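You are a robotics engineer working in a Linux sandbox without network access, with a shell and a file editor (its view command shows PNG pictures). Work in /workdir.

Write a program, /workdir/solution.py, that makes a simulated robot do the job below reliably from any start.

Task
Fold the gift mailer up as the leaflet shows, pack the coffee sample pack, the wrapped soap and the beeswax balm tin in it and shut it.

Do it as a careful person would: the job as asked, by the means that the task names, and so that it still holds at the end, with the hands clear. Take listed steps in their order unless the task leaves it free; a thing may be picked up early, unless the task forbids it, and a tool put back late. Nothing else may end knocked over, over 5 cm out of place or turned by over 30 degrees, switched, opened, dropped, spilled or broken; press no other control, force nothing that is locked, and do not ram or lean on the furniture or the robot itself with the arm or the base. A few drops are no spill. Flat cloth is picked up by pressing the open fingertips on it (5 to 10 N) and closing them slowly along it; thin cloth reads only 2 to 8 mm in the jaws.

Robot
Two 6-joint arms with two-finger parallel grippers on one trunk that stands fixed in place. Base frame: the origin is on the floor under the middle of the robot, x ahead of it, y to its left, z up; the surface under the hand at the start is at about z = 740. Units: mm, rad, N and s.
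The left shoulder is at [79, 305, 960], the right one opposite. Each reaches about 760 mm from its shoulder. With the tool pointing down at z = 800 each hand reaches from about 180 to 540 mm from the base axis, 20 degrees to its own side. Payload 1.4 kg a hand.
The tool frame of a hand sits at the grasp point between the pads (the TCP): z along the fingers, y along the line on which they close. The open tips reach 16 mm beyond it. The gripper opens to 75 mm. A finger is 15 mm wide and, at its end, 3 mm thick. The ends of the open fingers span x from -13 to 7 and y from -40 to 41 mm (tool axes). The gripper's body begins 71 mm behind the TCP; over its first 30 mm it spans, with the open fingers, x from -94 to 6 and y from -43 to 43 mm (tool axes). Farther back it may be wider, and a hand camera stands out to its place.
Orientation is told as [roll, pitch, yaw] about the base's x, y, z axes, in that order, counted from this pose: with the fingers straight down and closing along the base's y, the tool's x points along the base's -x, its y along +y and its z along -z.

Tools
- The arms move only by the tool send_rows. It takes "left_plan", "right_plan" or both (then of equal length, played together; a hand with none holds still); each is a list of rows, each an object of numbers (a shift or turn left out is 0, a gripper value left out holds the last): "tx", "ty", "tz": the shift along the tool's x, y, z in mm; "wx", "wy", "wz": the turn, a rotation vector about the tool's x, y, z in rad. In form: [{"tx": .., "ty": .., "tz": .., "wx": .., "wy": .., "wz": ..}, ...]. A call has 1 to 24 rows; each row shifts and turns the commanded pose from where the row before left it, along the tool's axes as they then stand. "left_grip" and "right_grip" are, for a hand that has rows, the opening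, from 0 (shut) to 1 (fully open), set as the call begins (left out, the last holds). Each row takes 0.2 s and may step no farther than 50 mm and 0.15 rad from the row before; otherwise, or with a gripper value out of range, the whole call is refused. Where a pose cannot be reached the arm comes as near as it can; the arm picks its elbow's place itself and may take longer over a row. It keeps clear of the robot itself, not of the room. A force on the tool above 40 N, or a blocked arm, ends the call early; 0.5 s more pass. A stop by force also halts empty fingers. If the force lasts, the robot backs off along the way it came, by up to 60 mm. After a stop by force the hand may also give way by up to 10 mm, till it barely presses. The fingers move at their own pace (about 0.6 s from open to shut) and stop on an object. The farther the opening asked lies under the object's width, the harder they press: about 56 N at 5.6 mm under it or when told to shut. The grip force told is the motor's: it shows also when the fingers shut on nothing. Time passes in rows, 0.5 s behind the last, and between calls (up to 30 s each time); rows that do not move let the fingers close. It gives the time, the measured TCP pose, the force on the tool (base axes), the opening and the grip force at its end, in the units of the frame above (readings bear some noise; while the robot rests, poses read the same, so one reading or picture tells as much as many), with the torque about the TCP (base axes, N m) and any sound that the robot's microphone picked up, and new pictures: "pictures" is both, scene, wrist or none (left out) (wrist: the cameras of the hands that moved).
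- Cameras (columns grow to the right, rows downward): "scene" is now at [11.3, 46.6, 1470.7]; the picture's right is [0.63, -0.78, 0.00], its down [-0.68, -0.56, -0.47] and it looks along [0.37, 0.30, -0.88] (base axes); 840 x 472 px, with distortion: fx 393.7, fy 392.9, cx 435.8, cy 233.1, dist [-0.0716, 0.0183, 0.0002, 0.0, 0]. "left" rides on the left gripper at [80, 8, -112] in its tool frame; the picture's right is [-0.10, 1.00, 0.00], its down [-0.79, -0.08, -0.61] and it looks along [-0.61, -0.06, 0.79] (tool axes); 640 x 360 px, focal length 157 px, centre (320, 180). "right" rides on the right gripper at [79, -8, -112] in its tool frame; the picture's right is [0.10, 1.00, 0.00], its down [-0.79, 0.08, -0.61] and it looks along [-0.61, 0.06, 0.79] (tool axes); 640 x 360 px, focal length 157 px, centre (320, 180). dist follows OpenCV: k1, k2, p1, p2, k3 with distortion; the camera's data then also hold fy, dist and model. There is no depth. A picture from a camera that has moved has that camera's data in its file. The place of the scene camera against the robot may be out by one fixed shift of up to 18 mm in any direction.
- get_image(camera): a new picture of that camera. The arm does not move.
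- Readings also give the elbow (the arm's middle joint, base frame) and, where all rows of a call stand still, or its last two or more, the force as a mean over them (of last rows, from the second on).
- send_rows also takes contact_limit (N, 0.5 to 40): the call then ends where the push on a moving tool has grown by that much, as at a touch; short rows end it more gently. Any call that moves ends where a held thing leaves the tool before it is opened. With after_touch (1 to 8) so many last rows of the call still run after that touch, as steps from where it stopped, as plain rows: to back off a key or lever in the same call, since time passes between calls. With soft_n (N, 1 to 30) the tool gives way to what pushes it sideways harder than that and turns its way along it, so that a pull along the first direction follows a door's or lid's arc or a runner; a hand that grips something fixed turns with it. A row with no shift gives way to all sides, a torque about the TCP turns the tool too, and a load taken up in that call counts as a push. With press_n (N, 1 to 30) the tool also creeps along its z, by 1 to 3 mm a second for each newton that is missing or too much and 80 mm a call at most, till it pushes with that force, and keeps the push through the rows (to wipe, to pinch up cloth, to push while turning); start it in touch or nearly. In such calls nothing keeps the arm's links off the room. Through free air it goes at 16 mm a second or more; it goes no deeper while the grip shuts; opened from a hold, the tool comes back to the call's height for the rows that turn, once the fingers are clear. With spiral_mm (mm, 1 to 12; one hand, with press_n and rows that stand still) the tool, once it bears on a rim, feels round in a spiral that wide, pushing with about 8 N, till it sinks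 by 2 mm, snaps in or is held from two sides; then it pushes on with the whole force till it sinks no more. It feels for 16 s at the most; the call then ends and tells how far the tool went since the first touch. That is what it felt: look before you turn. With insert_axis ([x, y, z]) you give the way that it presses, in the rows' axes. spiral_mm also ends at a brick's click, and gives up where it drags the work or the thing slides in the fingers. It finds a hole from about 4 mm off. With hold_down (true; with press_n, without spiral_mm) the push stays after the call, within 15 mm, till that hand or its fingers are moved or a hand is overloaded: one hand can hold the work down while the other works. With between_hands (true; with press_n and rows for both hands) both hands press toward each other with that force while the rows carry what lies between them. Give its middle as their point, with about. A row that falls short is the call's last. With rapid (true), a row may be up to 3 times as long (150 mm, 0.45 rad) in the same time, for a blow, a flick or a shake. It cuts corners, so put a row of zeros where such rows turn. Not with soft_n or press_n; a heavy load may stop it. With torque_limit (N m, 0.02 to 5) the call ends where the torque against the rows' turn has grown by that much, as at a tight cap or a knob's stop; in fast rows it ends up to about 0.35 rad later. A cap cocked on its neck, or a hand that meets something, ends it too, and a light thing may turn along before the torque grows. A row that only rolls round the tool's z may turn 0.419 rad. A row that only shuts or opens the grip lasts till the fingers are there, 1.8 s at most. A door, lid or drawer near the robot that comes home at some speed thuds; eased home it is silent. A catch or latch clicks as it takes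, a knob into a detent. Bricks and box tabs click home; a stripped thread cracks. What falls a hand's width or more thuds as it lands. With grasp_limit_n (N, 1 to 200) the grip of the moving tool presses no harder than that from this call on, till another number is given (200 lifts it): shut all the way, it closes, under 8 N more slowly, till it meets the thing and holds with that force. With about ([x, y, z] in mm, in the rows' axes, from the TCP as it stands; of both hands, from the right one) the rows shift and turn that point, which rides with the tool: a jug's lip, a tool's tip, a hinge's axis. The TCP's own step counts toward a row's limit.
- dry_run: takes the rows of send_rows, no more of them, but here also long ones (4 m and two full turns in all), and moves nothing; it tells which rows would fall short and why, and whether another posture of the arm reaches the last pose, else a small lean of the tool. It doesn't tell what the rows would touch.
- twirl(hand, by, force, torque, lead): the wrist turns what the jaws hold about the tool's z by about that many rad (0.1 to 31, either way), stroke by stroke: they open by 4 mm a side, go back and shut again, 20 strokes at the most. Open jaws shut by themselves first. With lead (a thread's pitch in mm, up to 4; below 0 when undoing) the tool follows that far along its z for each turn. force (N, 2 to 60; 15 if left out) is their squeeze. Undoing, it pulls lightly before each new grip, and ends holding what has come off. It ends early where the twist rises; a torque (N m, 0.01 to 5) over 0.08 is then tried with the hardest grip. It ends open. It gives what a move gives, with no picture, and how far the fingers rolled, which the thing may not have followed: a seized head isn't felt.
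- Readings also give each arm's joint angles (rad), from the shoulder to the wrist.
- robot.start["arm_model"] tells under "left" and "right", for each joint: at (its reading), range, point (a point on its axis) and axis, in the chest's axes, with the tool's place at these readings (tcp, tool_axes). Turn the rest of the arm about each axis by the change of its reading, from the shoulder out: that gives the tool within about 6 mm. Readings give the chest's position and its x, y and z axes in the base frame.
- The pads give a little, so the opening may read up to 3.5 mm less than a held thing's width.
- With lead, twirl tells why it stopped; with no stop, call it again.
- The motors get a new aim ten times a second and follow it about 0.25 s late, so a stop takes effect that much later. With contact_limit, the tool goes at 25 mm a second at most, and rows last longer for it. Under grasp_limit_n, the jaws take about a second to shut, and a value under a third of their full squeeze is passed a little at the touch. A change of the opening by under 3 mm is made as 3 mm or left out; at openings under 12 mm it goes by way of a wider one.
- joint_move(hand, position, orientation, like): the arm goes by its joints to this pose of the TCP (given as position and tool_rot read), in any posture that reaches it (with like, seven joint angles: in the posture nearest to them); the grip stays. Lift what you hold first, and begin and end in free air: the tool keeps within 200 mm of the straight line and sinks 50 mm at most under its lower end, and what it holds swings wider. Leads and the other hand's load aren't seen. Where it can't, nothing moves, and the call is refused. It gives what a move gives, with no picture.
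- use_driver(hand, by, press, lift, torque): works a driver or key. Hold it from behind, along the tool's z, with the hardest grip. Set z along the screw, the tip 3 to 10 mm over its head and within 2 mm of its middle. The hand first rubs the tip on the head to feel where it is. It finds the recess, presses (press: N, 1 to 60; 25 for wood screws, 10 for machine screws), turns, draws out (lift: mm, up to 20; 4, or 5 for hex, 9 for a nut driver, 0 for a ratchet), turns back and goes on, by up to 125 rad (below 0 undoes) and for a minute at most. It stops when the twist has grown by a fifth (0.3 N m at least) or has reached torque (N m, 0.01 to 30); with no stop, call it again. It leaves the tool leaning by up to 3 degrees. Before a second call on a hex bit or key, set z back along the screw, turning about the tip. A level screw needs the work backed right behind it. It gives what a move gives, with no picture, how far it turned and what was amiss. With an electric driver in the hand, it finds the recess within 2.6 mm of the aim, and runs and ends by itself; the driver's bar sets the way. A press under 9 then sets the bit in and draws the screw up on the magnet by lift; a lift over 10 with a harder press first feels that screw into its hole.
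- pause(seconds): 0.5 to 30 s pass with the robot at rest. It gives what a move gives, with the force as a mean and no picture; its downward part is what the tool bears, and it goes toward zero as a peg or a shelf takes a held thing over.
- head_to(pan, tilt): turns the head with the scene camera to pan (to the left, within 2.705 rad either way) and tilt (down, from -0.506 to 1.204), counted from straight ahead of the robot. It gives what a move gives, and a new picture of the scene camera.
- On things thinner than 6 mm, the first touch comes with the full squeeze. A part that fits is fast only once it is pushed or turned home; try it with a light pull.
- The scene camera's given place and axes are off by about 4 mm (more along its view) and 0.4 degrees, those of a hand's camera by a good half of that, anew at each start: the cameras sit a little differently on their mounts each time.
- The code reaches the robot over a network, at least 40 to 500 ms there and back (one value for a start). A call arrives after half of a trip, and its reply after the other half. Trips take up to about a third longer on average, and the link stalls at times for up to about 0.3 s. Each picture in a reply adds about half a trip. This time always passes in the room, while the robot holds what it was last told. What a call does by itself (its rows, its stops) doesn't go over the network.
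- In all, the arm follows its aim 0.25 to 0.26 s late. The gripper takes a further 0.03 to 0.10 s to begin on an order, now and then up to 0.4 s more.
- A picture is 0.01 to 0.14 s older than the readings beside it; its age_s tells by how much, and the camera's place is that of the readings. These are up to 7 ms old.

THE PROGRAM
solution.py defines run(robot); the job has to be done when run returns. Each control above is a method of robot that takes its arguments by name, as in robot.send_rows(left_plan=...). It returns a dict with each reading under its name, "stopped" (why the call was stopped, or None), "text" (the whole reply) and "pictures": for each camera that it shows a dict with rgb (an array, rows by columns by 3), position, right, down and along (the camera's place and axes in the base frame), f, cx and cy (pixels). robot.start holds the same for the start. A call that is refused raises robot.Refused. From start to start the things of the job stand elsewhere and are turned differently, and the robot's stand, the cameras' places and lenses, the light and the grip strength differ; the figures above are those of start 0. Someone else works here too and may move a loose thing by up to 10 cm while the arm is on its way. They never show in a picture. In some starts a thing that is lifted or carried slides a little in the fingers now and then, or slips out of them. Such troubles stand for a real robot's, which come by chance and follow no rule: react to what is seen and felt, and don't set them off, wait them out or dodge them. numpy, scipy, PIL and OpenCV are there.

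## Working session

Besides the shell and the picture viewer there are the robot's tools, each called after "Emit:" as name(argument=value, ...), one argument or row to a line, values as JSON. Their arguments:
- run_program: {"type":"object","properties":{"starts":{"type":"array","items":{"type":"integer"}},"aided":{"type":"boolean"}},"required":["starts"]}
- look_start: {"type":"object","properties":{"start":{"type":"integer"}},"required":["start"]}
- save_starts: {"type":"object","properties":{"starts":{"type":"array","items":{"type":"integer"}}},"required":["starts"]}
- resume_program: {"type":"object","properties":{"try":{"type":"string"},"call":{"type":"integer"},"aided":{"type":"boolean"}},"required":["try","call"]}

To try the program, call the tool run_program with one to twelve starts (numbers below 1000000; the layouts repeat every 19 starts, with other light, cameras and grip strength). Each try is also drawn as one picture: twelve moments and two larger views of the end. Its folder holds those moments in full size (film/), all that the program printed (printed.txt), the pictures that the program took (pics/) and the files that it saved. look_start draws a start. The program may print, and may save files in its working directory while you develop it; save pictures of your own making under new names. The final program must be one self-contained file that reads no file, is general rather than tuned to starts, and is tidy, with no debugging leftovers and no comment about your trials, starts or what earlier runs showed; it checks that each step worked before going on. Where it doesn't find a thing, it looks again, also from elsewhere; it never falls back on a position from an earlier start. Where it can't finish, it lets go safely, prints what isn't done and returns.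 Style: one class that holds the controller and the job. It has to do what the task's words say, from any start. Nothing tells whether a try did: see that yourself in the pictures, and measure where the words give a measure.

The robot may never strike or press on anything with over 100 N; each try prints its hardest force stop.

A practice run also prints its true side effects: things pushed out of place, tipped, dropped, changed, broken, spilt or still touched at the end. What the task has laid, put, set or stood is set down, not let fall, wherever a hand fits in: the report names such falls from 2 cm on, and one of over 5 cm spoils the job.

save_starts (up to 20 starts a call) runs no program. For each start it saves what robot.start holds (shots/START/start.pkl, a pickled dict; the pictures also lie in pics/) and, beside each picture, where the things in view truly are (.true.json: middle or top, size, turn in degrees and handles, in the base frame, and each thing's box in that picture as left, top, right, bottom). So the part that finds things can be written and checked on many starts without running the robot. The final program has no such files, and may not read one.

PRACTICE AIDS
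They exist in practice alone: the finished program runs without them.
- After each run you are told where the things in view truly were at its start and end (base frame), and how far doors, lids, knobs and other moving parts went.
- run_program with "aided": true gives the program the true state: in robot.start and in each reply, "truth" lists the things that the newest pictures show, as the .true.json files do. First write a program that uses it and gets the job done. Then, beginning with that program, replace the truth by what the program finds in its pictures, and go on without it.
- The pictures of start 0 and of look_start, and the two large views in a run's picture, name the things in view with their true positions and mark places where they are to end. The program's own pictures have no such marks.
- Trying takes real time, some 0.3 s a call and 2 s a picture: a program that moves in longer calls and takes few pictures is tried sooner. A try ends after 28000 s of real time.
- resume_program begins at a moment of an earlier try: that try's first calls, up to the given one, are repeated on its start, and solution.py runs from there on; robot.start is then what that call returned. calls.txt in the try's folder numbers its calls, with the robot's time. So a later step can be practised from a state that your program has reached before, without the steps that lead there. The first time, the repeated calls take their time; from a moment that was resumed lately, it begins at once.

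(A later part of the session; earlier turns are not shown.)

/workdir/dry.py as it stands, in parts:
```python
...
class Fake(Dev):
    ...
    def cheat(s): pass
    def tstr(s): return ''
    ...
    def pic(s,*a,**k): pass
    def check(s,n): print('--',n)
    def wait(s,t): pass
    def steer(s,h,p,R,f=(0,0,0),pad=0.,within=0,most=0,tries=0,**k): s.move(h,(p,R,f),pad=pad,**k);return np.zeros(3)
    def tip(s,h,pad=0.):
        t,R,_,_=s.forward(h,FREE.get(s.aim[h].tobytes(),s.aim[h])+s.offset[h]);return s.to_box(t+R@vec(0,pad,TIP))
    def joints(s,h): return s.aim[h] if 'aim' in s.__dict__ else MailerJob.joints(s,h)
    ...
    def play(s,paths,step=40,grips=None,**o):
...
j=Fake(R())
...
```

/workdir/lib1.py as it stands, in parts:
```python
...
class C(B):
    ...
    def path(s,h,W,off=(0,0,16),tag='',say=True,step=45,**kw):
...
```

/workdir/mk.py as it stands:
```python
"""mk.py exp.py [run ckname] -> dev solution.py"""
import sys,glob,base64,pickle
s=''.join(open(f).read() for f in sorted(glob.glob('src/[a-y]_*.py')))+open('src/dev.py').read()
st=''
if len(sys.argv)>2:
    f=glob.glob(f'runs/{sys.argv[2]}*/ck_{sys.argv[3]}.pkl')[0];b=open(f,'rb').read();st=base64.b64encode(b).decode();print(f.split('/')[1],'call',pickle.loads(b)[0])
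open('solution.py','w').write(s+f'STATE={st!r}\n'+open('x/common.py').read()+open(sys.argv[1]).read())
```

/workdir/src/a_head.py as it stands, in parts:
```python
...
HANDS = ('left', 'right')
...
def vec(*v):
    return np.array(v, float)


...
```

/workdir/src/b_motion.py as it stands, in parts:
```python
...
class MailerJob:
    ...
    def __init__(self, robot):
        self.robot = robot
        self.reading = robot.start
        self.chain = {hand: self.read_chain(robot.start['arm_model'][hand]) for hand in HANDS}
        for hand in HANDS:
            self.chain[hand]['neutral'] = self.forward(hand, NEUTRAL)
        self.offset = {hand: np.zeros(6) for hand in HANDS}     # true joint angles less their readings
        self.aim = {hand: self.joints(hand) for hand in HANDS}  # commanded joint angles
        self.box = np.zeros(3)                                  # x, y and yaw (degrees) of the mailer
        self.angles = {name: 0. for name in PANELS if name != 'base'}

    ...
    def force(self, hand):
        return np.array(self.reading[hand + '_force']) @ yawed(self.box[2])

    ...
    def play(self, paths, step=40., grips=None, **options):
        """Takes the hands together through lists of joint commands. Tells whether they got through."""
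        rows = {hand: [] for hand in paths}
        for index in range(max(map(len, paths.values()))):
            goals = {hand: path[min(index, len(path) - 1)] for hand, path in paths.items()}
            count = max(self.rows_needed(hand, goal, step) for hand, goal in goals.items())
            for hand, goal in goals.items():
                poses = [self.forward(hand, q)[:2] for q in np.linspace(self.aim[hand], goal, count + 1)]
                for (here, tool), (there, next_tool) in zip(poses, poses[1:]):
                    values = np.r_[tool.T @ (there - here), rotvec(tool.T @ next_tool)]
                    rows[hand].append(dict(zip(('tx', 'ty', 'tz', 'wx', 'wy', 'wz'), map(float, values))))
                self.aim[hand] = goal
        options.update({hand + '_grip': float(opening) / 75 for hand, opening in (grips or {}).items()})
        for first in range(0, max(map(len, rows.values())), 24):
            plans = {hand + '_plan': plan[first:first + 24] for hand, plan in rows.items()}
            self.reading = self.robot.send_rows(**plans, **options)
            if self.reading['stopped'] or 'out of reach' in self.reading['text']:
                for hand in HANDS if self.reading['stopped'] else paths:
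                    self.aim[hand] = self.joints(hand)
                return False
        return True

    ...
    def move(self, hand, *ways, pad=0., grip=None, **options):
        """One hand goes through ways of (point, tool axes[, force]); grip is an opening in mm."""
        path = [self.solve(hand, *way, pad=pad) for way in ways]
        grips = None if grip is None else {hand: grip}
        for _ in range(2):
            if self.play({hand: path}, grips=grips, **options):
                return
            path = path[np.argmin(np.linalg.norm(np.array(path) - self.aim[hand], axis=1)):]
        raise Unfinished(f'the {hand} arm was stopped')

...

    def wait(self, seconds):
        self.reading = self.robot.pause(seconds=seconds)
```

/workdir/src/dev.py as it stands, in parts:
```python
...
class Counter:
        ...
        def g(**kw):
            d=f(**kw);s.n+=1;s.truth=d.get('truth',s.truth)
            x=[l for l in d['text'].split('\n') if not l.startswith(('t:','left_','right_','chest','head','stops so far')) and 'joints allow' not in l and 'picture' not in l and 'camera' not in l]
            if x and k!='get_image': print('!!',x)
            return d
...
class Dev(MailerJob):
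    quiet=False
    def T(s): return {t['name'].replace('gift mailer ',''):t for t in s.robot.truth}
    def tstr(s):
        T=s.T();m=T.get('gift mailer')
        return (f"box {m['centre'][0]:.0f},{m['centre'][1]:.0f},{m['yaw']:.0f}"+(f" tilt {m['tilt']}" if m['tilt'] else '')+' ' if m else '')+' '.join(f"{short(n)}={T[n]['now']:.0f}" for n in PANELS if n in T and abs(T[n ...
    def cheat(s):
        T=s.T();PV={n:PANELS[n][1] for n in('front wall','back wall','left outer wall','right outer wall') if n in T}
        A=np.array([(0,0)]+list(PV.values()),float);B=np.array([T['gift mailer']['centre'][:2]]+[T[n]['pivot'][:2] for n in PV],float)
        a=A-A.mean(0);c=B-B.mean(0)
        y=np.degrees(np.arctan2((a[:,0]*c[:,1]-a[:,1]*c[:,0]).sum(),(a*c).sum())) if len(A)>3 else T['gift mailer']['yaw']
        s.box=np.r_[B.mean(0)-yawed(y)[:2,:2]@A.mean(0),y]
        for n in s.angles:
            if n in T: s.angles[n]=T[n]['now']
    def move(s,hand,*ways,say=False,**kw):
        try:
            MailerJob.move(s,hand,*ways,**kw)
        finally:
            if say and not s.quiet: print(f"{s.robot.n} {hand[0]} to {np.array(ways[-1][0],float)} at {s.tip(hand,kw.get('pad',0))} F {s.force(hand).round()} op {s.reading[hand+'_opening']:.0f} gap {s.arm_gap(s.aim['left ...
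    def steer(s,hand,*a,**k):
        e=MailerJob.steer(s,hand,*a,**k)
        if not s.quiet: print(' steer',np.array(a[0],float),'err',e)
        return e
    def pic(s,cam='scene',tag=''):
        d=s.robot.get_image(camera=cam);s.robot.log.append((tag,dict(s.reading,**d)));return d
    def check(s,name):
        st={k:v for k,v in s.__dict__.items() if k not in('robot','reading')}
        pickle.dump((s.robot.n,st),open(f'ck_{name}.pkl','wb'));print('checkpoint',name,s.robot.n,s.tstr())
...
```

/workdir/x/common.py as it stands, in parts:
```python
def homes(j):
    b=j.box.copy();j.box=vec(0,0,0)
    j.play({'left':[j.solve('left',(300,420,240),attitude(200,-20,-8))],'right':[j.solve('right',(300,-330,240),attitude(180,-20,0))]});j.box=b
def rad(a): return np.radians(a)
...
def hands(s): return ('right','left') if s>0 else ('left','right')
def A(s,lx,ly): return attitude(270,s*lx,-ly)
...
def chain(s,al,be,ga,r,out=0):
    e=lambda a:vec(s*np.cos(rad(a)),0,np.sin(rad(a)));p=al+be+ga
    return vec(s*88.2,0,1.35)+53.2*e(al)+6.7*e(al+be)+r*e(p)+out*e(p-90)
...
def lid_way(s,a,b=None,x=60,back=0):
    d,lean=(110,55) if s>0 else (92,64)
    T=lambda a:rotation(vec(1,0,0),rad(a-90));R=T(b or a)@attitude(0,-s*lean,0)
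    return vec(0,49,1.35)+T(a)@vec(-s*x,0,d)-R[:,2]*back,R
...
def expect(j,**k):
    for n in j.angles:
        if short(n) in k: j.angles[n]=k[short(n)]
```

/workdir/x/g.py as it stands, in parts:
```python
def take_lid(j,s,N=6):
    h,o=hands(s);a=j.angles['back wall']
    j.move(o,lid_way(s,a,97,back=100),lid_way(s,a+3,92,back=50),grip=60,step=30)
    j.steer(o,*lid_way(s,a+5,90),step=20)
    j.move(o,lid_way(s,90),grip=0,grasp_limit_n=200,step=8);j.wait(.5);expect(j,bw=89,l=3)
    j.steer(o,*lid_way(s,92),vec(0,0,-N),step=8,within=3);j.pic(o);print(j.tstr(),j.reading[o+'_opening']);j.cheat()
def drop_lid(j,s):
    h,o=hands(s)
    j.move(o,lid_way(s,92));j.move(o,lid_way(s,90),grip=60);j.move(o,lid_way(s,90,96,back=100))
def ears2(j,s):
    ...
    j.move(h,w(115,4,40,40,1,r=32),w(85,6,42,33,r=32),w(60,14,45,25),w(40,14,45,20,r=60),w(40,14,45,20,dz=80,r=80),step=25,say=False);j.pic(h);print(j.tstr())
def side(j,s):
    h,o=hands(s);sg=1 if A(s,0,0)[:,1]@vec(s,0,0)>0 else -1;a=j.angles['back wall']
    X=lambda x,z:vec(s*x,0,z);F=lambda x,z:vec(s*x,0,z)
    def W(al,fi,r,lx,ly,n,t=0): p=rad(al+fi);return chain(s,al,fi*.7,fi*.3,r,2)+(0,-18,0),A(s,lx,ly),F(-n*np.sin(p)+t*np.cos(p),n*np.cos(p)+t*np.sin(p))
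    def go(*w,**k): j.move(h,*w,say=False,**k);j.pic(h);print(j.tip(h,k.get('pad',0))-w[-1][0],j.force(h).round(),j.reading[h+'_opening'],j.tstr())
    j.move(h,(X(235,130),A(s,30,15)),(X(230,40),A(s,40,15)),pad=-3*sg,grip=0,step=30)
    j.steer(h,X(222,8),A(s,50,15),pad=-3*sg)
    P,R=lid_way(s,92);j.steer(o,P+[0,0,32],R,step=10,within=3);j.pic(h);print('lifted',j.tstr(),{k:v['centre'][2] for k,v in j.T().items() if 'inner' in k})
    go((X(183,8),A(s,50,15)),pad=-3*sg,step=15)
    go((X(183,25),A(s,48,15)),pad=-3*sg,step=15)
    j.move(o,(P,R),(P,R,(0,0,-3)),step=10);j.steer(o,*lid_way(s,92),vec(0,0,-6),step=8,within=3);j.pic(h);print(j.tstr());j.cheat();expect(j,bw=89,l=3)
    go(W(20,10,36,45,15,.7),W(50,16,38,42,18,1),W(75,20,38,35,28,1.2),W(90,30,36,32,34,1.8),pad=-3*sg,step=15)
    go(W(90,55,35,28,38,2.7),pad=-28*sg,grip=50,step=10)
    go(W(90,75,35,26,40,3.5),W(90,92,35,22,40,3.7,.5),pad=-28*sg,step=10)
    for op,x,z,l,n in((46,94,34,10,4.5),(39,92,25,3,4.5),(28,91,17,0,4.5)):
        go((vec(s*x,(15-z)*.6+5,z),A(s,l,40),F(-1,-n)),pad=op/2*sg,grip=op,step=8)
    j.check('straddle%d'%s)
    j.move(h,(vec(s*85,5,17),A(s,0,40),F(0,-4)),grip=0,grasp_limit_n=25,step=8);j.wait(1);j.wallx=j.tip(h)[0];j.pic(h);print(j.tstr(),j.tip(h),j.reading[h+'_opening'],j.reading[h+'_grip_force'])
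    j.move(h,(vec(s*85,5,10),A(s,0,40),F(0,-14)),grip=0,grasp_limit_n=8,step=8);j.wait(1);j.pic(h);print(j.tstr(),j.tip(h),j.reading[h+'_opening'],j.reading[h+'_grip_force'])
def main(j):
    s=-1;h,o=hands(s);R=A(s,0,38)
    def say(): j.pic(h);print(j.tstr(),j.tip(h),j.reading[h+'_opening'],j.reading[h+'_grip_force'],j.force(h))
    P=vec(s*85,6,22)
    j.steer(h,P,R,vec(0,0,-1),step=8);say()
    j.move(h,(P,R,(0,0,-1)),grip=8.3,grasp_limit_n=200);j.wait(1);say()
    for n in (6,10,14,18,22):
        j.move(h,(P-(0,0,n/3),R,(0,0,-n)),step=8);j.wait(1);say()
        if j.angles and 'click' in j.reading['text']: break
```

Emit:
resume_program(
  try="063_start17",
  call=188,
  aided=true,
)

```text
start 17: the program ran to its end; ended at 445 s after 22 calls; force stops 0; side effects: parcel box lid is still touched; parcel box right dust is still touched; parcel box left side is still touched; parcel box left inner is still touched; picture: runs/064_start17/film.png
truly, at the start (base frame, mm): gift mailer middle [367.0, 133.0, 741.0], turned -81.0 degrees; coffee sample pack middle [437.0, -128.0, 756.0], turned -81.0 degrees; gift mailer inside top [371.0, 134.0, 743.0], turned -81.0 degrees; wrapped soap middle [351.0, -141.0, 756.0], turned -81.0 degrees; beeswax balm tin middle [279.0, -152.0, 756.0], turned -81.0 degrees; goods board middle [363.0, -139.0, 744.0], turned -81.0 degrees; gift mailer front wall middle [293.0, 122.0, 741.0], turned to 0.0 degrees (shut 90.0, open 0.0); gift mailer right inner wall middle [393.0, -39.0, 741.0], turned to 0.0 degrees (shut 90.0, open 0.0); gift mailer right front ear middle [310.0, 17.0, 741.0], turned to -0.0 degrees (shut 90.0, open 0.0); gift mailer right wall top middle [389.0, -10.0, 741.0],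 turned to -0.0 degrees (shut 90.0, open 0.0); gift mailer left front ear middle [278.0, 227.0, 741.0], turned to -0.0 degrees (shut 90.0, open 0.0); gift mailer right outer wall middle [384.0, 19.0, 741.0], turned to -0.0 degrees (shut 90.0, open 0.0); gift mailer left outer wall middle [349.0, 247.0, 741.0], turned to -0.0 degrees (shut 90.0, open 0.0); gift mailer left wall top middle [345.0, 276.0, 741.0], turned to -0.0 degrees (shut 90.0, open 0.0); gift mailer back wall middle [442.0, 144.0, 741.0], turned to -0.0 degrees (shut 90.0, open 0.0); gift mailer right back ear middle [456.0, 39.0, 741.0], turned to 0.0 degrees (shut 90.0, open 0.0)
truly, at the end (base frame, mm): gift mailer middle [400.0, 213.0, 741.0], turned -84.0 degrees; coffee sample pack middle [437.0, -128.0, 756.0], turned -81.0 degrees; gift mailer inside top [404.0, 213.0, 743.0], turned -84.0 degrees; wrapped soap middle [351.0, -141.0, 756.0], turned -81.0 degrees; beeswax balm tin middle [279.0, -152.0, 756.0], turned -81.0 degrees; gift mailer left inner wall middle [391.0, 294.0, 771.0], turned to 105.6 degrees (shut 90.0, open 0.0); gift mailer left outer wall middle [390.0, 301.0, 768.0], turned to 90.2 degrees (shut 90.0, open 0.0); gift mailer left wall top middle [391.0, 297.0, 795.0], turned to 74.7 degrees (shut 90.0, open 0.0); gift mailer right lid wing middle [458.0, 123.0, 842.0], turned to 0.2 degrees (shut 90.0, open 0.0); gift mailer left front ear middle [360.0, 294.0, 769.0], turned to 89.7 degrees (shut 90.0, open 0.0); gift mailer right back ear middle [437.0, 129.0, 767.0], turned to 82.0 degrees (shut 90.0, open 0.0); gift mailer lid middle [448.0, 218.0, 842.0], turned to 1.3 degrees (shut 90.0, open 0.0); gift mailer left lid wing middle [438.0, 314.0, 842.0], turned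 to 0.1 degrees (shut 90.0, open 0.0); gift mailer back wall middle [449.0, 218.0, 768.0], turned to 89.4 degrees (shut 90.0, open 0.0); gift mailer front wall middle [348.0, 207.0, 768.0], turned to 83.4 degrees (shut 90.0, open 0.0); gift mailer right front ear middle [378.0, 121.0, 769.0], turned to 78.0 degrees (shut 90.0, open 0.0)
truly, parts that move: gift mailer front wall turns from 90 (shut) to 0 (open) degrees: 0 at the start, 0 to 83.4 on the way, 83.4 at the end; gift mailer right inner wall turns from 90 (shut) to 0 (open) degrees: 0 at the start, 0 to 0.1 on the way, 0.1 at the end; gift mailer right front ear turns from 90 (shut) to 0 (open) degrees: -0 at the start, -0 to 78 on the way, 78 at the end; gift mailer right wall top turns from 90 (shut) to 0 (open) degrees: -0 at the start, -0.1 to -0 on the way, -0 at the end; gift mailer left front ear turns from 90 (shut) to 0 (open) degrees: -0 at the start, -0 to 90.1 on the way, 89.7 at the end; gift mailer right outer wall turns from 90 (shut) to 0 (open) degrees: -0 at the start, -0 to 0.7 on the way, 0.7 at the end; gift mailer left outer wall turns from 90 (shut) to 0 (open) degrees: -0 at the start, -0 to 90.5 on the way, 90.2 at the end; gift mailer left wall top turns from 90 (shut) to 0 (open) degrees: -0 at the start, -0 to 90.6 on the way, 74.7 at the end
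 steer [-85.   6.  22.] err [-1.1 -4.2 -3.1]
box 400,214,-84 fw=83 bw=89 lfe=89 lbe=89 low=88 lwt=90 liw=67 rbe=82 [-83.9  10.2  25.1] 26.3 0.6 [ 1.6  0.9 -1.5]
box 400,213,-84 fw=83 bw=89 lfe=90 lbe=90 low=90 lwt=70 liw=110 rbe=82 [-86.7   9.1  25.3] 8.6 25.7 [ 0.6  0.6 -0.5]
box 400,213,-84 fw=83 bw=89 lfe=90 lbe=90 low=90 lwt=70 liw=110 rbe=82 [-87.    8.   24.3] 8.6 25.6 [-1.1 -0.8  7.8]
box 400,213,-84 fw=83 bw=89 lfe=90 lbe=90 low=90 lwt=70 liw=110 rbe=82 [-87.1   7.3  23.6] 8.6 25.5 [-0.3 -2.8 13.8]
box 400,213,-84 fw=83 bw=89 lfe=90 lbe=90 low=90 lwt=71 liw=109 rbe=82 [-87.4   5.6  22.2] 8.6 25.9 [-2.1 -4.1 20.4]
box 400,213,-84 fw=83 bw=89 lfe=90 lbe=90 low=90 lwt=73 liw=107 rbe=82 [-89.4   2.4  17.9] 8.6 25.8 [-0.1 -2.2 21.6]
box 400,213,-84 fw=83 bw=89 lfe=90 lbe=90 low=90 lwt=75 liw=106 rbe=82 [-89.6   2.   17.4] 9.0 26.4 [-0.1 -2.  21.7]
```

```bash
cd /workdir
python - <<'E'
s=open('x/f.py').read()
s=s[:s.index('def side')]+'''def side(j,s):
    h,o=hands(s);sg=1 if A(s,0,0)[:,1]@vec(s,0,0)>0 else -1
    X=lambda x,z:vec(s*x,0,z);F=lambda x,z:vec(s*x,0,z)
    def W(al,fi,r,lx,ly,n,t=0): p=rad(al+fi);return chain(s,al,fi*.7,fi*.3,r,2)+(0,-16,0),A(s,lx,ly),F(-n*np.sin(p)+t*np.cos(p),n*np.cos(p)+t*np.sin(p))
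    def go(*w,**k): j.move(h,*w,say=False,**k);j.pic(h);print(j.tip(h,k.get('pad',0))-w[-1][0],j.force(h).round(),j.reading[h+'_opening'],j.tstr())
    j.move(h,(X(235,130),A(s,30,15)),(X(230,40),A(s,40,15)),pad=-3*sg,grip=0,step=30)
    j.steer(h,X(222,8),A(s,50,15),pad=-3*sg)
    P,R=lid_way(s,92);j.steer(o,P+[0,0,32],R,step=10,within=3)
    j.move(h,(X(186,8),A(s,50,15)),(X(186,25),A(s,48,15)),pad=-3*sg,step=15)
    j.move(o,(P,R),(P,R,(0,0,-3)),(P,R,(0,0,-6)),step=10);j.pic(h);print(j.tstr());j.cheat();expect(j,bw=89,l=3)
    go(W(20,10,36,45,15,.7),W(50,16,38,42,18,1),W(75,20,38,35,28,1.2),W(90,30,36,32,34,1.8),pad=-3*sg,step=15)
    go(W(90,55,35,28,38,2.5),pad=-28*sg,grip=50,step=10)
    go(W(90,75,35,26,40,2.8),W(90,92,35,22,40,2.8,.5),pad=-28*sg,step=10)
    for op,x,y,z,l,n in((46,94,-4,38,10,2.5),(39,92,2,28,3,2),(28,91,6,22,0,1.2)):
        j.steer(h,vec(s*x,y,z),A(s,l,38),F(-1,-n),pad=op/2*sg,grip=op,step=8,within=4,most=2,tries=2);j.pic(h);print(j.tstr())
    j.check('straddle%d'%s)
def lock(j,s):
    h,o=hands(s);R=A(s,0,38)
    def say(t): j.pic(h);print(t,j.tstr(),j.tip(h),j.reading[h+'_opening'],j.reading[h+'_grip_force'])
    P=vec(s*85,6,22)
    j.steer(h,P,R,vec(0,0,-1),step=8,within=3)
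    j.move(h,(P,R,(0,0,-1)),grip=9,grasp_limit_n=200);j.wait(.5);say('pinch');j.wallx=j.tip(h)[0]
    j.move(h,(P-(0,0,6),R,(0,0,-18)),step=8);j.wait(4);say('drag')
    P=j.tip(h);j.move(h,(P,R,(-s*1,0,0)),step=8)
    j.move(h,(P,R,(-s*1,0,0)),grip=16);say('open')
    j.move(h,(P+(0,-28,40),R,(-s*.7,0,0)),step=10);say('up')
    R=A(s,0,35)
    for dx,n in ((-2.5,14),(-4.5,18),(-.5,18)):
        P=vec(j.wallx+s*dx,-15,58)
        j.move(h,(P+(0,-5,14),R),grip=0);j.steer(h,P+(0,0,6),R,within=1,step=10)
        j.move(h,(P,R,(0,0,-2)),(P,R,(0,.2*n,-n)),step=8,say=False);t=j.reading['text'];j.wait(.5);say(n)
        t+=j.reading['text'];j.move(h,(P,R,(0,0,-2)),(P+(0,-5,20),R),step=12,say=False)
        if 'click' in t: break
    j.move(h,(vec(s*120,-60,150),R),(vec(s*200,-40,200),A(s,10,30)),say=False)
'''
open('x/f.py','w').write(s)
open('x/g.py','w').write(s+'''def main(j):
    lock(j,-1);drop_lid(j,-1);homes(j);j.pic();j.cheat();j.check('left')
    take_lid(j,1);side(j,1);lock(j,1);drop_lid(j,1);homes(j);j.pic();j.cheat();j.check('sides')
''')
E
python mk.py x/g.py 063 straddle-1 && python dry.py
```

```text
063_start17 call 188
HIT ['left'] [array([-85.,  -4.,  35.])] (-1, 'front wall:finger', 0, np.float64(0.0))
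GUARD ['left'] [array([-85.,   6.,  16.])] arm 88 platform 14
GUARD ['left'] [array([-85.,   6.,  16.])] arm 85 platform 14
-- left
HIT ['left'] [array([-73.,  49., 121.])] (-1, 'left lid wing:finger', 0, np.float64(1.0))
HIT ['left'] [array([-73.,  45., 121.])] (-1, 'left lid wing:finger', 0, np.float64(0.0))
HIT ['left'] [array([-73.,  45., 153.])] (-1, 'tuck flap:finger', 0, np.float64(1.0))
HIT ['left'] [array([-73.,  45., 121.])] (-1, 'tuck flap:finger', 0, np.float64(0.0))
-- straddle1
-- sides
```

Emit:
resume_program(
  try="063_start17",
  call=188,
  aided=true,
)

```text
start 17: the program ran to its end; ended at 536 s after 82 calls; force stops 0; side effects: parcel box lid is still touched; parcel box left dust is still touched; parcel box right side is still touched; parcel box right inner is still touched; picture: runs/065_start17/film.png
truly, at the start (base frame, mm): gift mailer middle [367.0, 133.0, 741.0], turned -81.0 degrees; coffee sample pack middle [437.0, -128.0, 756.0], turned -81.0 degrees; gift mailer inside top [371.0, 134.0, 743.0], turned -81.0 degrees; wrapped soap middle [351.0, -141.0, 756.0], turned -81.0 degrees; beeswax balm tin middle [279.0, -152.0, 756.0], turned -81.0 degrees; goods board middle [363.0, -139.0, 744.0], turned -81.0 degrees; gift mailer front wall middle [293.0, 122.0, 741.0], turned to 0.0 degrees (shut 90.0, open 0.0); gift mailer right inner wall middle [393.0, -39.0, 741.0], turned to 0.0 degrees (shut 90.0, open 0.0); gift mailer right front ear middle [310.0, 17.0, 741.0], turned to -0.0 degrees (shut 90.0, open 0.0); gift mailer right wall top middle [389.0, -10.0, 741.0], turned to -0.0 degrees (shut 90.0, open 0.0); gift mailer left front ear middle [278.0, 227.0, 741.0], turned to -0.0 degrees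 (shut 90.0, open 0.0); gift mailer right outer wall middle [384.0, 19.0, 741.0], turned to -0.0 degrees (shut 90.0, open 0.0); gift mailer left outer wall middle [349.0, 247.0, 741.0], turned to -0.0 degrees (shut 90.0, open 0.0); gift mailer left wall top middle [345.0, 276.0, 741.0], turned to -0.0 degrees (shut 90.0, open 0.0); gift mailer back wall middle [442.0, 144.0, 741.0], turned to -0.0 degrees (shut 90.0, open 0.0); gift mailer right back ear middle [456.0, 39.0, 741.0], turned to 0.0 degrees (shut 90.0, open 0.0)
truly, at the end (base frame, mm): gift mailer middle [368.0, 223.0, 741.0], turned -85.0 degrees; coffee sample pack middle [437.0, -128.0, 756.0], turned -81.0 degrees; gift mailer inside top [372.0, 223.0, 743.0], turned -85.0 degrees; wrapped soap middle [351.0, -141.0, 756.0], turned -81.0 degrees; beeswax balm tin middle [279.0, -152.0, 756.0], turned -81.0 degrees; gift mailer right inner wall middle [376.0, 141.0, 771.0], turned to 109.3 degrees (shut 90.0, open 0.0); gift mailer right outer wall middle [376.0, 135.0, 768.0], turned to 89.9 degrees (shut 90.0, open 0.0); gift mailer right front ear middle [345.0, 135.0, 769.0], turned to 89.5 degrees (shut 90.0, open 0.0); gift mailer right wall top middle [376.0, 138.0, 796.0], turned to 69.8 degrees (shut 90.0, open 0.0); gift mailer left lid wing middle [412.0, 323.0, 842.0], turned to -0.2 degrees (shut 90.0, open 0.0); gift mailer lid middle [421.0, 228.0, 842.0], turned to 9.6 degrees (shut 90.0, open 0.0); gift mailer left inner wall middle [358.0, 331.0, 809.0], turned to 71.5 degrees (shut 90.0, open 0.0); gift mailer tuck flap middle [409.0, 226.0, 909.0], turned to 25.2 degrees (shut 90.0, open 0.0); gift mailer left back ear middle [391.0, 313.0, 769.0], turned to 82.4 degrees (shut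 90.0, open 0.0); gift mailer right lid wing middle [430.0, 132.0, 842.0], turned to -0.0 degrees (shut 90.0, open 0.0); gift mailer front wall middle [316.0, 218.0, 767.0], turned to 83.2 degrees (shut 90.0, open 0.0)
truly, parts that move: gift mailer front wall turns from 90 (shut) to 0 (open) degrees: 0 at the start, 0 to 88.5 on the way, 83.2 at the end; gift mailer right inner wall turns from 90 (shut) to 0 (open) degrees: 0 at the start, 0 to 109.3 on the way, 109.3 at the end; gift mailer right front ear turns from 90 (shut) to 0 (open) degrees: -0 at the start, -0 to 90.9 on the way, 89.5 at the end; gift mailer right wall top turns from 90 (shut) to 0 (open) degrees: -0 at the start, -0 to 89.5 on the way, 69.8 at the end; gift mailer left front ear turns from 90 (shut) to 0 (open) degrees: -0 at the start, -0 to 90 on the way, 83.6 at the end; gift mailer right outer wall turns from 90 (shut) to 0 (open) degrees: -0 at the start, -0 to 90.6 on the way, 89.9 at the end; gift mailer left outer wall turns from 90 (shut) to 0 (open) degrees: -0 at the start, -0 to 90.5 on the way, 51.2 at the end; gift mailer left wall top turns from 90 (shut) to 0 (open) degrees: -0 at the start, -0 to 90.6 on the way, 5.6 at the end
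fw=84 bw=89 lfe=90 low=90 lwt=70 liw=110 rfe=78 rbe=82 [-87.1   8.3  24.9] 9.4 5.2
!! ['heard: click']
drag box 396,213,-83 fw=88 bw=89 lfe=90 low=90 lwt=82 liw=98 rfe=78 rbe=82 [-87.8 -12.6   3.4] 9.4 5.1
open box 395,213,-83 fw=88 bw=89 lfe=89 low=90 lwt=82 liw=98 rfe=78 rbe=82 [-86.5  -8.8   7. ] 16.6 0.2
up box 395,213,-83 fw=88 bw=89 lfe=89 low=90 lwt=82 liw=98 rfe=78 rbe=82 [-86.6 -39.8  43.5] 16.6 0.1
 steer [-84.6 -15.   64. ] err [ 3.3 15.8  9.6]
14 box 399,213,-84 tilt 2 fw=88 bw=90 l=2 lfe=90 low=90 lwt=82 liw=98 rfe=78 rbe=82 [-87.6 -34.4  45.6] 8.6 57.7
 steer [-82.6 -15.   64. ] err [ 5.2 18.3 11.2]
18 box 397,214,-84 fw=88 bw=90 lfe=90 low=90 lwt=82 liw=98 rfe=78 rbe=82 [-89.  -39.1  41.9] 8.6 57.6
 steer [-86.6 -15.   64. ] err [ 4.2 18.9 11.3]
18 box 397,214,-84 fw=88 bw=90 lfe=90 low=90 lwt=81 liw=100 rfe=78 rbe=82 [-89.3 -39.3  42.1] 8.6 58.1
!! ['stopped in row 6 (left hand): the held thing left the tool; the commanded pose is now the measured one']
checkpoint left 233 box 385,214,-84 fw=86 bw=78 l=10 tf=25 lfe=84 lbe=82 low=51 lwt=6 liw=72
 steer [-60.   62.4 110.5] err [-0.2 -0.1  0.2]
 steer [-60.   45.2 111.3] err [0.1 0.9 3.3]
box 376,216,-85 fw=86 bw=82 l=10 tf=25 lfe=84 lbe=82 low=51 liw=72 rbe=82 2.2
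 steer [222.   0.   8.] err [-0.   0.8  0.3]
 steer [-60.   45.2 143.3] err [-0.4  0.2  1.3]
box 368,222,-85 bw=83 l=10 tf=25 lbe=82 low=51 lwt=6 liw=72 row=8 rwt=5 riw=4
[ 2.4 -2.3  0.9] [ 4. -1.  1.] 0.0 box 368,223,-85 l=10 tf=25 lbe=82 liw=72 rfe=90 rbe=90 row=90 rwt=14 riw=11
[-5.6 -3.5  7.6] [ 1. -0.  2.] 50.0 box 368,223,-85 l=10 tf=25 lbe=82 liw=72 rfe=91 rbe=91 row=90 rwt=39 riw=14
[-1.8 -3.4 -0. ] [ 0. -0.  1.] 50.0 box 368,223,-85 fw=82 l=10 tf=25 liw=72 rfe=90 rbe=90 row=90 rwt=80 riw=13
 steer [94. -4. 38.] err [ 4.2  1.6 -0.7]
box 368,223,-85 fw=83 l=10 tf=25 liw=72 rfe=90 rbe=90 row=90 rwt=86 riw=21
 steer [92.  2. 28.] err [ 3.6  2.6 -2.3]
box 368,223,-85 fw=83 l=10 tf=25 liw=72 rfe=90 rbe=90 row=90 rwt=89 riw=42
 steer [91.  6. 22.] err [ 1.4  2.6 -3. ]
box 368,223,-85 fw=83 l=9 tf=25 liw=72 rfe=90 rbe=90 row=90 rwt=89 riw=63
checkpoint straddle1 265 box 368,223,-85 fw=83 l=9 tf=25 liw=72 rfe=90 rbe=90 row=90 rwt=89 riw=63
 steer [85.  6. 22.] err [2.8 1.1 0.4]
!! ['stopped in row 1 (right hand): the held thing left the tool; the commanded pose is now the measured one']
!! ['stopped in row 1 (right hand): the held thing left the tool; the commanded pose is now the measured one']
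UNFINISHED the right arm was stopped
```

```bash
cd /workdir
python - <<'E'
s=open('src/b_motion.py').read()
s=s.replace("        for _ in range(2):\n            if self.play({hand: path}","        for _ in range(5):\n            if self.play({hand: path}")
s=s.replace("            path = path[np.argmin(","            if 'held thing' not in str(self.reading['stopped']) and _:\n                break\n            path = path[np.argmin(")
s=s.replace('''    def wait(self''','''    def grip(self, hand, opening, limit=200):
        """Opens or shuts the fingers while the arm rests. Tells the opening reached."""
        self.send(**{hand + '_plan': [{}] * 3, hand + '_grip': opening / 75}, grasp_limit_n=limit)
        return self.reading[hand + '_opening']

    def send(self, **call):
        self.note(self.robot.send_rows(**call))

    def note(self, reply):
        self.reading = reply
        self.clicks += reply['text'].count('click')
        if reply['stopped']:
            self.aim = {hand: self.joints(hand) for hand in HANDS}

    def wait(self''').replace("self.reading = self.robot.pause(seconds=seconds)","self.note(self.robot.pause(seconds=seconds))")
s=s.replace('''            self.reading = self.robot.send_rows(**plans, **options)
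            if self.reading['stopped'] or 'out of reach' in self.reading['text']:
                for hand in HANDS if self.reading['stopped'] else paths:
                    self.aim[hand] = self.joints(hand)
''','''            self.send(**plans, **options)
            if self.reading['stopped'] or 'out of reach' in self.reading['text']:
                self.aim.update({hand: self.joints(hand) for hand in paths})
''').replace("        self.angles = {name","        self.clicks = 0\n        self.angles = {name")
open('src/b_motion.py','w').write(s)
d=open('src/dev.py').read().replace("    quiet=False\n","    quiet=False;clicks=0\n");open('src/dev.py','w').write(d)
d=open('dry.py').read().replace("    def wait(s,t): pass","    def wait(s,t): s.clicks+=1\n    def grip(s,h,w,limit=200): s.reading[h+'_opening']=w or 50*(limit<20);return w");open('dry.py','w').write(d)
s=open('x/f.py').read()
s=s[:s.index('def lock')]+'''def lock(j,s):
    h,o=hands(s);R=A(s,0,38)
    def say(t): j.pic(h);print(t,j.tstr(),j.tip(h),j.reading[h+'_opening'],j.reading[h+'_grip_force'])
    P=vec(s*85.5,8,24);c=j.clicks
    for op in (9.2,8.9,8.6,9.):
        j.steer(h,P,R,vec(0,0,-.7),step=8,within=3)
        j.grip(h,op);say('pinch')
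        j.move(h,(P-(0,0,10),R,(0,3,-14)),step=8);j.wait(1.5);say('drag')
        if j.clicks>c: break
        j.move(h,(j.tip(h),R),step=12);j.grip(h,14)
    P=j.tip(h);j.move(h,(P,R),step=12);j.grip(h,24)
    j.move(h,(P-R[:,2]*110,R),(vec(s*150,-60,200),A(s,10,30)),step=25);say('out')
'''
s=s.replace("j.move(o,lid_way(s,90),grip=60);","j.grip(o,60);")
open('x/f.py','w').write(s)
open('x/g.py','w').write(s+'''def main(j):
    lock(j,-1);drop_lid(j,-1);homes(j);j.pic();j.cheat();j.check('left')
    take_lid(j,1);side(j,1);lock(j,1);drop_lid(j,1);homes(j);j.pic();j.cheat();j.check('sides')
''')
E
python mk.py x/g.py 063 straddle-1 && python dry.py
```

```text
063_start17 call 188
HIT ['left'] [array([-86.,  -2.,  37.])] (-1, 'front wall:finger', 0, np.float64(0.0))
-- left
HIT ['left'] [array([-73.,  49., 121.])] (-1, 'left lid wing:finger', 0, np.float64(1.0))
HIT ['left'] [array([-73.,  45., 121.])] (-1, 'left lid wing:finger', 0, np.float64(0.0))
HIT ['left'] [array([-73.,  45., 153.])] (-1, 'tuck flap:finger', 0, np.float64(1.0))
HIT ['left'] [array([-73.,  45., 121.])] (-1, 'tuck flap:finger', 0, np.float64(0.0))
-- straddle1
-- sides
```

Emit:
resume_program(
  try="063_start17",
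  call=188,
  aided=true,
)

```text
start 17: the program ran to its end; ended at 514 s after 65 calls; force stops 0; side effects: none; picture: runs/066_start17/film.png
truly, at the start (base frame, mm): gift mailer middle [367.0, 133.0, 741.0], turned -81.0 degrees; coffee sample pack middle [437.0, -128.0, 756.0], turned -81.0 degrees; gift mailer inside top [371.0, 134.0, 743.0], turned -81.0 degrees; wrapped soap middle [351.0, -141.0, 756.0], turned -81.0 degrees; beeswax balm tin middle [279.0, -152.0, 756.0], turned -81.0 degrees; goods board middle [363.0, -139.0, 744.0], turned -81.0 degrees; gift mailer front wall middle [293.0, 122.0, 741.0], turned to 0.0 degrees (shut 90.0, open 0.0); gift mailer right inner wall middle [393.0, -39.0, 741.0], turned to 0.0 degrees (shut 90.0, open 0.0); gift mailer right front ear middle [310.0, 17.0, 741.0], turned to -0.0 degrees (shut 90.0, open 0.0); gift mailer right wall top middle [389.0, -10.0, 741.0], turned to -0.0 degrees (shut 90.0, open 0.0); gift mailer left front ear middle [278.0, 227.0, 741.0], turned to -0.0 degrees (shut 90.0, open 0.0); gift mailer right outer wall middle [384.0, 19.0, 741.0], turned to -0.0 degrees (shut 90.0, open 0.0); gift mailer left outer wall middle [349.0, 247.0, 741.0], turned to -0.0 degrees (shut 90.0, open 0.0); gift mailer left wall top middle [345.0, 276.0, 741.0], turned to -0.0 degrees (shut 90.0, open 0.0); gift mailer back wall middle [442.0, 144.0, 741.0], turned to -0.0 degrees (shut 90.0, open 0.0); gift mailer right back ear middle [456.0, 39.0, 741.0], turned to 0.0 degrees (shut 90.0, open 0.0)
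truly, at the end (base frame, mm): gift mailer middle [399.0, 211.0, 741.0], turned -84.0 degrees; coffee sample pack middle [437.0, -128.0, 756.0], turned -81.0 degrees; gift mailer inside top [403.0, 212.0, 743.0], turned -84.0 degrees; wrapped soap middle [351.0, -141.0, 756.0], turned -81.0 degrees; beeswax balm tin middle [279.0, -152.0, 756.0], turned -81.0 degrees; gift mailer left lid wing middle [437.0, 311.0, 842.0], turned to -0.1 degrees (shut 90.0, open 0.0); gift mailer left wall top middle [390.0, 296.0, 795.0], turned to 81.5 degrees (shut 90.0, open 0.0); gift mailer tuck flap middle [435.0, 215.0, 910.0], turned to 25.2 degrees (shut 90.0, open 0.0); gift mailer left outer wall middle [390.0, 299.0, 768.0], turned to 89.5 degrees (shut 90.0, open 0.0); gift mailer left inner wall middle [391.0, 292.0, 770.0], turned to 97.6 degrees (shut 90.0, open 0.0); gift mailer lid middle [446.0, 216.0, 842.0], turned to 1.3 degrees (shut 90.0, open 0.0); gift mailer front wall middle [350.0, 206.0, 768.0], turned to 89.4 degrees (shut 90.0, open 0.0); goods board middle [363.0, -139.0, 744.0], turned -81.0 degrees; gift mailer back wall middle [447.0, 216.0, 768.0], turned to 90.2 degrees (shut 90.0, open 0.0); yellow t-shirt middle [537.0, -385.0, 773.0], its own corners (two of the hem, then the upper outer ends) [[540.0, -451.0, 741.0], [542.0, -395.0, 741.0], [635.0, -357.0, 741.0], [459.0, -443.0, 746.0]], the middle of its top edge [543.0, -303.0, 742.0], 20% lying open; gift mailer right lid wing middle [456.0, 120.0, 842.0], turned to 0.1 degrees (shut 90.0, open 0.0)
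truly, parts that move: gift mailer front wall turns from 90 (shut) to 0 (open) degrees: 0 at the start, 0 to 89.4 on the way, 89.4 at the end; gift mailer right inner wall turns from 90 (shut) to 0 (open) degrees: 0 at the start, 0 to 109.3 on the way, 95.1 at the end; gift mailer right front ear turns from 90 (shut) to 0 (open) degrees: -0 at the start, -0 to 90 on the way, 89.4 at the end; gift mailer right wall top turns from 90 (shut) to 0 (open) degrees: -0 at the start, -0.1 to 99.4 on the way, 84 at the end; gift mailer left front ear turns from 90 (shut) to 0 (open) degrees: -0 at the start, -0 to 89.5 on the way, 89.4 at the end; gift mailer right outer wall turns from 90 (shut) to 0 (open) degrees: -0 at the start, -0 to 90.5 on the way, 89.5 at the end; gift mailer left outer wall turns from 90 (shut) to 0 (open) degrees: -0 at the start, -0 to 90 on the way, 89.5 at the end; gift mailer left wall top turns from 90 (shut) to 0 (open) degrees: -0 at the start, -0 to 90.8 on the way, 81.5 at the end
 steer [-85.5   8.   24. ] err [-2.1 -6.5 -4.4]
!! ['stopped in row 3 (left hand): the held thing left the tool; the commanded pose is now the measured one']
pinch box 401,214,-84 fw=84 bw=90 lfe=90 low=90 lwt=70 liw=110 rfe=78 rbe=82 [-89.4  14.8  28.4] 9.4 4.9
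!! ['heard: click']
drag box 401,213,-84 fw=88 bw=90 lfe=89 low=90 lwt=82 liw=98 rfe=78 rbe=82 [-87.5  11.4  14.8] 9.4 5.4
out box 401,214,-84 fw=88 bw=90 tf=25 rfe=78 rbe=82 [-150.5  -60.3  199.2] 24.5 0.1
checkpoint left 205 box 396,211,-84 fw=88 bw=90 tf=25 low=90 lwt=82 liw=98
 steer [-60.   39.2 110.9] err [-0.6 -0.1 -0.6]
 steer [-60.   45.2 111.3] err [ 1.4 -0.6 -1. ]
box 397,212,-84 fw=88 bw=90 l=2 tf=25 low=90 lwt=82 liw=98 rfe=78 rbe=82 2.2
 steer [222.   0.   8.] err [0.7 1.  0.6]
 steer [-60.   45.2 143.3] err [0.2 0.1 0.7]
box 398,211,-85 bw=90 l=2 tf=25 low=90 lwt=82 liw=98 rfe=78 row=10 rwt=6 riw=5
[ 2.3 -2.   0.8] [ 3. -1.  0.] 0.0 box 396,211,-85 l=2 tf=25 lwt=82 liw=98 rfe=90 rbe=90 row=90 rwt=13 riw=10
[-6.9 -3.6  7.8] [ 3. -2.  4.] 50.0 box 396,211,-85 l=2 tf=25 lwt=82 liw=98 rfe=90 rbe=90 row=90 rwt=38 riw=14
[-0.4 -4.  -3.8] [ 1. -1.  1.] 50.0 box 396,211,-85 fw=88 l=2 tf=25 lwt=82 rfe=90 rbe=90 row=90 rwt=87 riw=11
 steer [94. -4. 38.] err [ 2.5 -0.2  0.4]
box 397,211,-85 fw=88 l=2 tf=25 lwt=82 rfe=90 rbe=90 row=90 rwt=98 riw=9
 steer [92.  2. 28.] err [ 2.1  0.  -2.9]
box 397,211,-85 fw=88 l=2 tf=25 lwt=82 rfe=90 rbe=90 row=90 rwt=99 riw=28
 steer [91.  6. 22.] err [ 1.   1.2 -4.9]
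box 397,212,-85 fw=88 l=2 tf=25 lwt=82 rfe=90 rbe=90 row=90 rwt=99 riw=50
checkpoint straddle1 236 box 397,212,-85 fw=88 l=2 tf=25 lwt=82 rfe=90 rbe=90 row=90 rwt=99 riw=50
 steer [85.5  8.  24. ] err [ 5.2  0.9 -1.3]
!! ['stopped in row 3 (right hand): the held thing left the tool; the commanded pose is now the measured one']
pinch box 398,212,-84 fw=88 l=2 tf=25 lwt=82 rfe=90 rbe=90 row=90 rwt=71 riw=109 [85.1  7.8 26.8] 9.4 6.0
!! ['heard: click']
drag box 398,212,-84 fw=89 l=2 tf=25 lwt=82 rfe=89 rbe=89 row=90 rwt=84 riw=96 [86.4  7.2  2.9] 9.4 6.8
out box 398,212,-84 fw=89 bw=90 l=2 tf=25 low=90 lwt=82 liw=98 rbe=89 rwt=84 [151.1 -59.6 197.9] 24.5 0.1
checkpoint sides 253 box 399,211,-84 fw=89 bw=90 tf=25 low=90 lwt=82 liw=98
```

```bash
cd /workdir
ls runs/066_start17/pics | tail -3; python - <<'E'
import cv2,glob,json,pickle
f=sorted(glob.glob('runs/066_start17/pics/*scene.png'))[-1];im=cv2.imread(f)
cv2.imwrite('v/a.png',cv2.resize(im[0:340,220:640],None,fx=3,fy=3,interpolation=cv2.INTER_CUBIC))
L=pickle.load(open('runs/066_start17/log.pkl','rb'))
for t in L[-1][1]['truth']:
    if 'gift mailer ' not in t['name'] or 'inside' in t['name']: print({k:v for k,v in t.items() if k!='box'})
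E
```

```text
295_right.png
300_scene.json
300_scene.png
{'name': 'gift mailer', 'centre': [399.0, 211.0, 741.0], 'size': [176.0, 98.0, 3.0], 'yaw': -84.0, 'tilt': 0, 'foot_top_z': [740.0, 743.0]}
{'name': 'coffee sample pack', 'centre': [437.0, -128.0, 756.0], 'size': [45.0, 70.0, 17.0], 'yaw': -81.0, 'tilt': 0, 'foot_top_z': [748.0, 765.0]}
{'name': 'gift mailer inside', 'top': [403.0, 212.0, 743.0], 'size': [132.0, 71.0], 'yaw': -84.0}
{'name': 'wrapped soap', 'centre': [351.0, -141.0, 756.0], 'size': [54.0, 36.0, 17.0], 'yaw': -81.0, 'tilt': 0, 'foot_top_z': [748.0, 765.0]}
{'name': 'beeswax balm tin', 'centre': [279.0, -152.0, 756.0], 'size': [40.0, 40.0, 17.0], 'yaw': -81.0, 'tilt': 0, 'foot_top_z': [748.0, 765.0]}
{'name': 'goods board', 'centre': [363.0, -139.0, 744.0], 'size': [110.0, 260.0, 8.0], 'yaw': -81.0, 'tilt': 0, 'foot_top_z': [740.0, 748.0]}
{'name': 'yellow t-shirt', 'centre': [537.0, -385.0, 773.0], 'corners': [[488.0, -485.0, 741.0], [649.0, -358.0, 746.0], [555.0, -290.0, 758.0], [437.0, -459.0, 745.0]], 'top_z': 855.0, 'own_corners': [[540.0, -451.0, 741.0], [542.0, -395.0, 741.0], [635.0, -357.0, 741.0], [459.0, -443.0, 746.0]], 'lies_open': 0.2, 'neck': [543.0, -303.0, 742.0]}
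```

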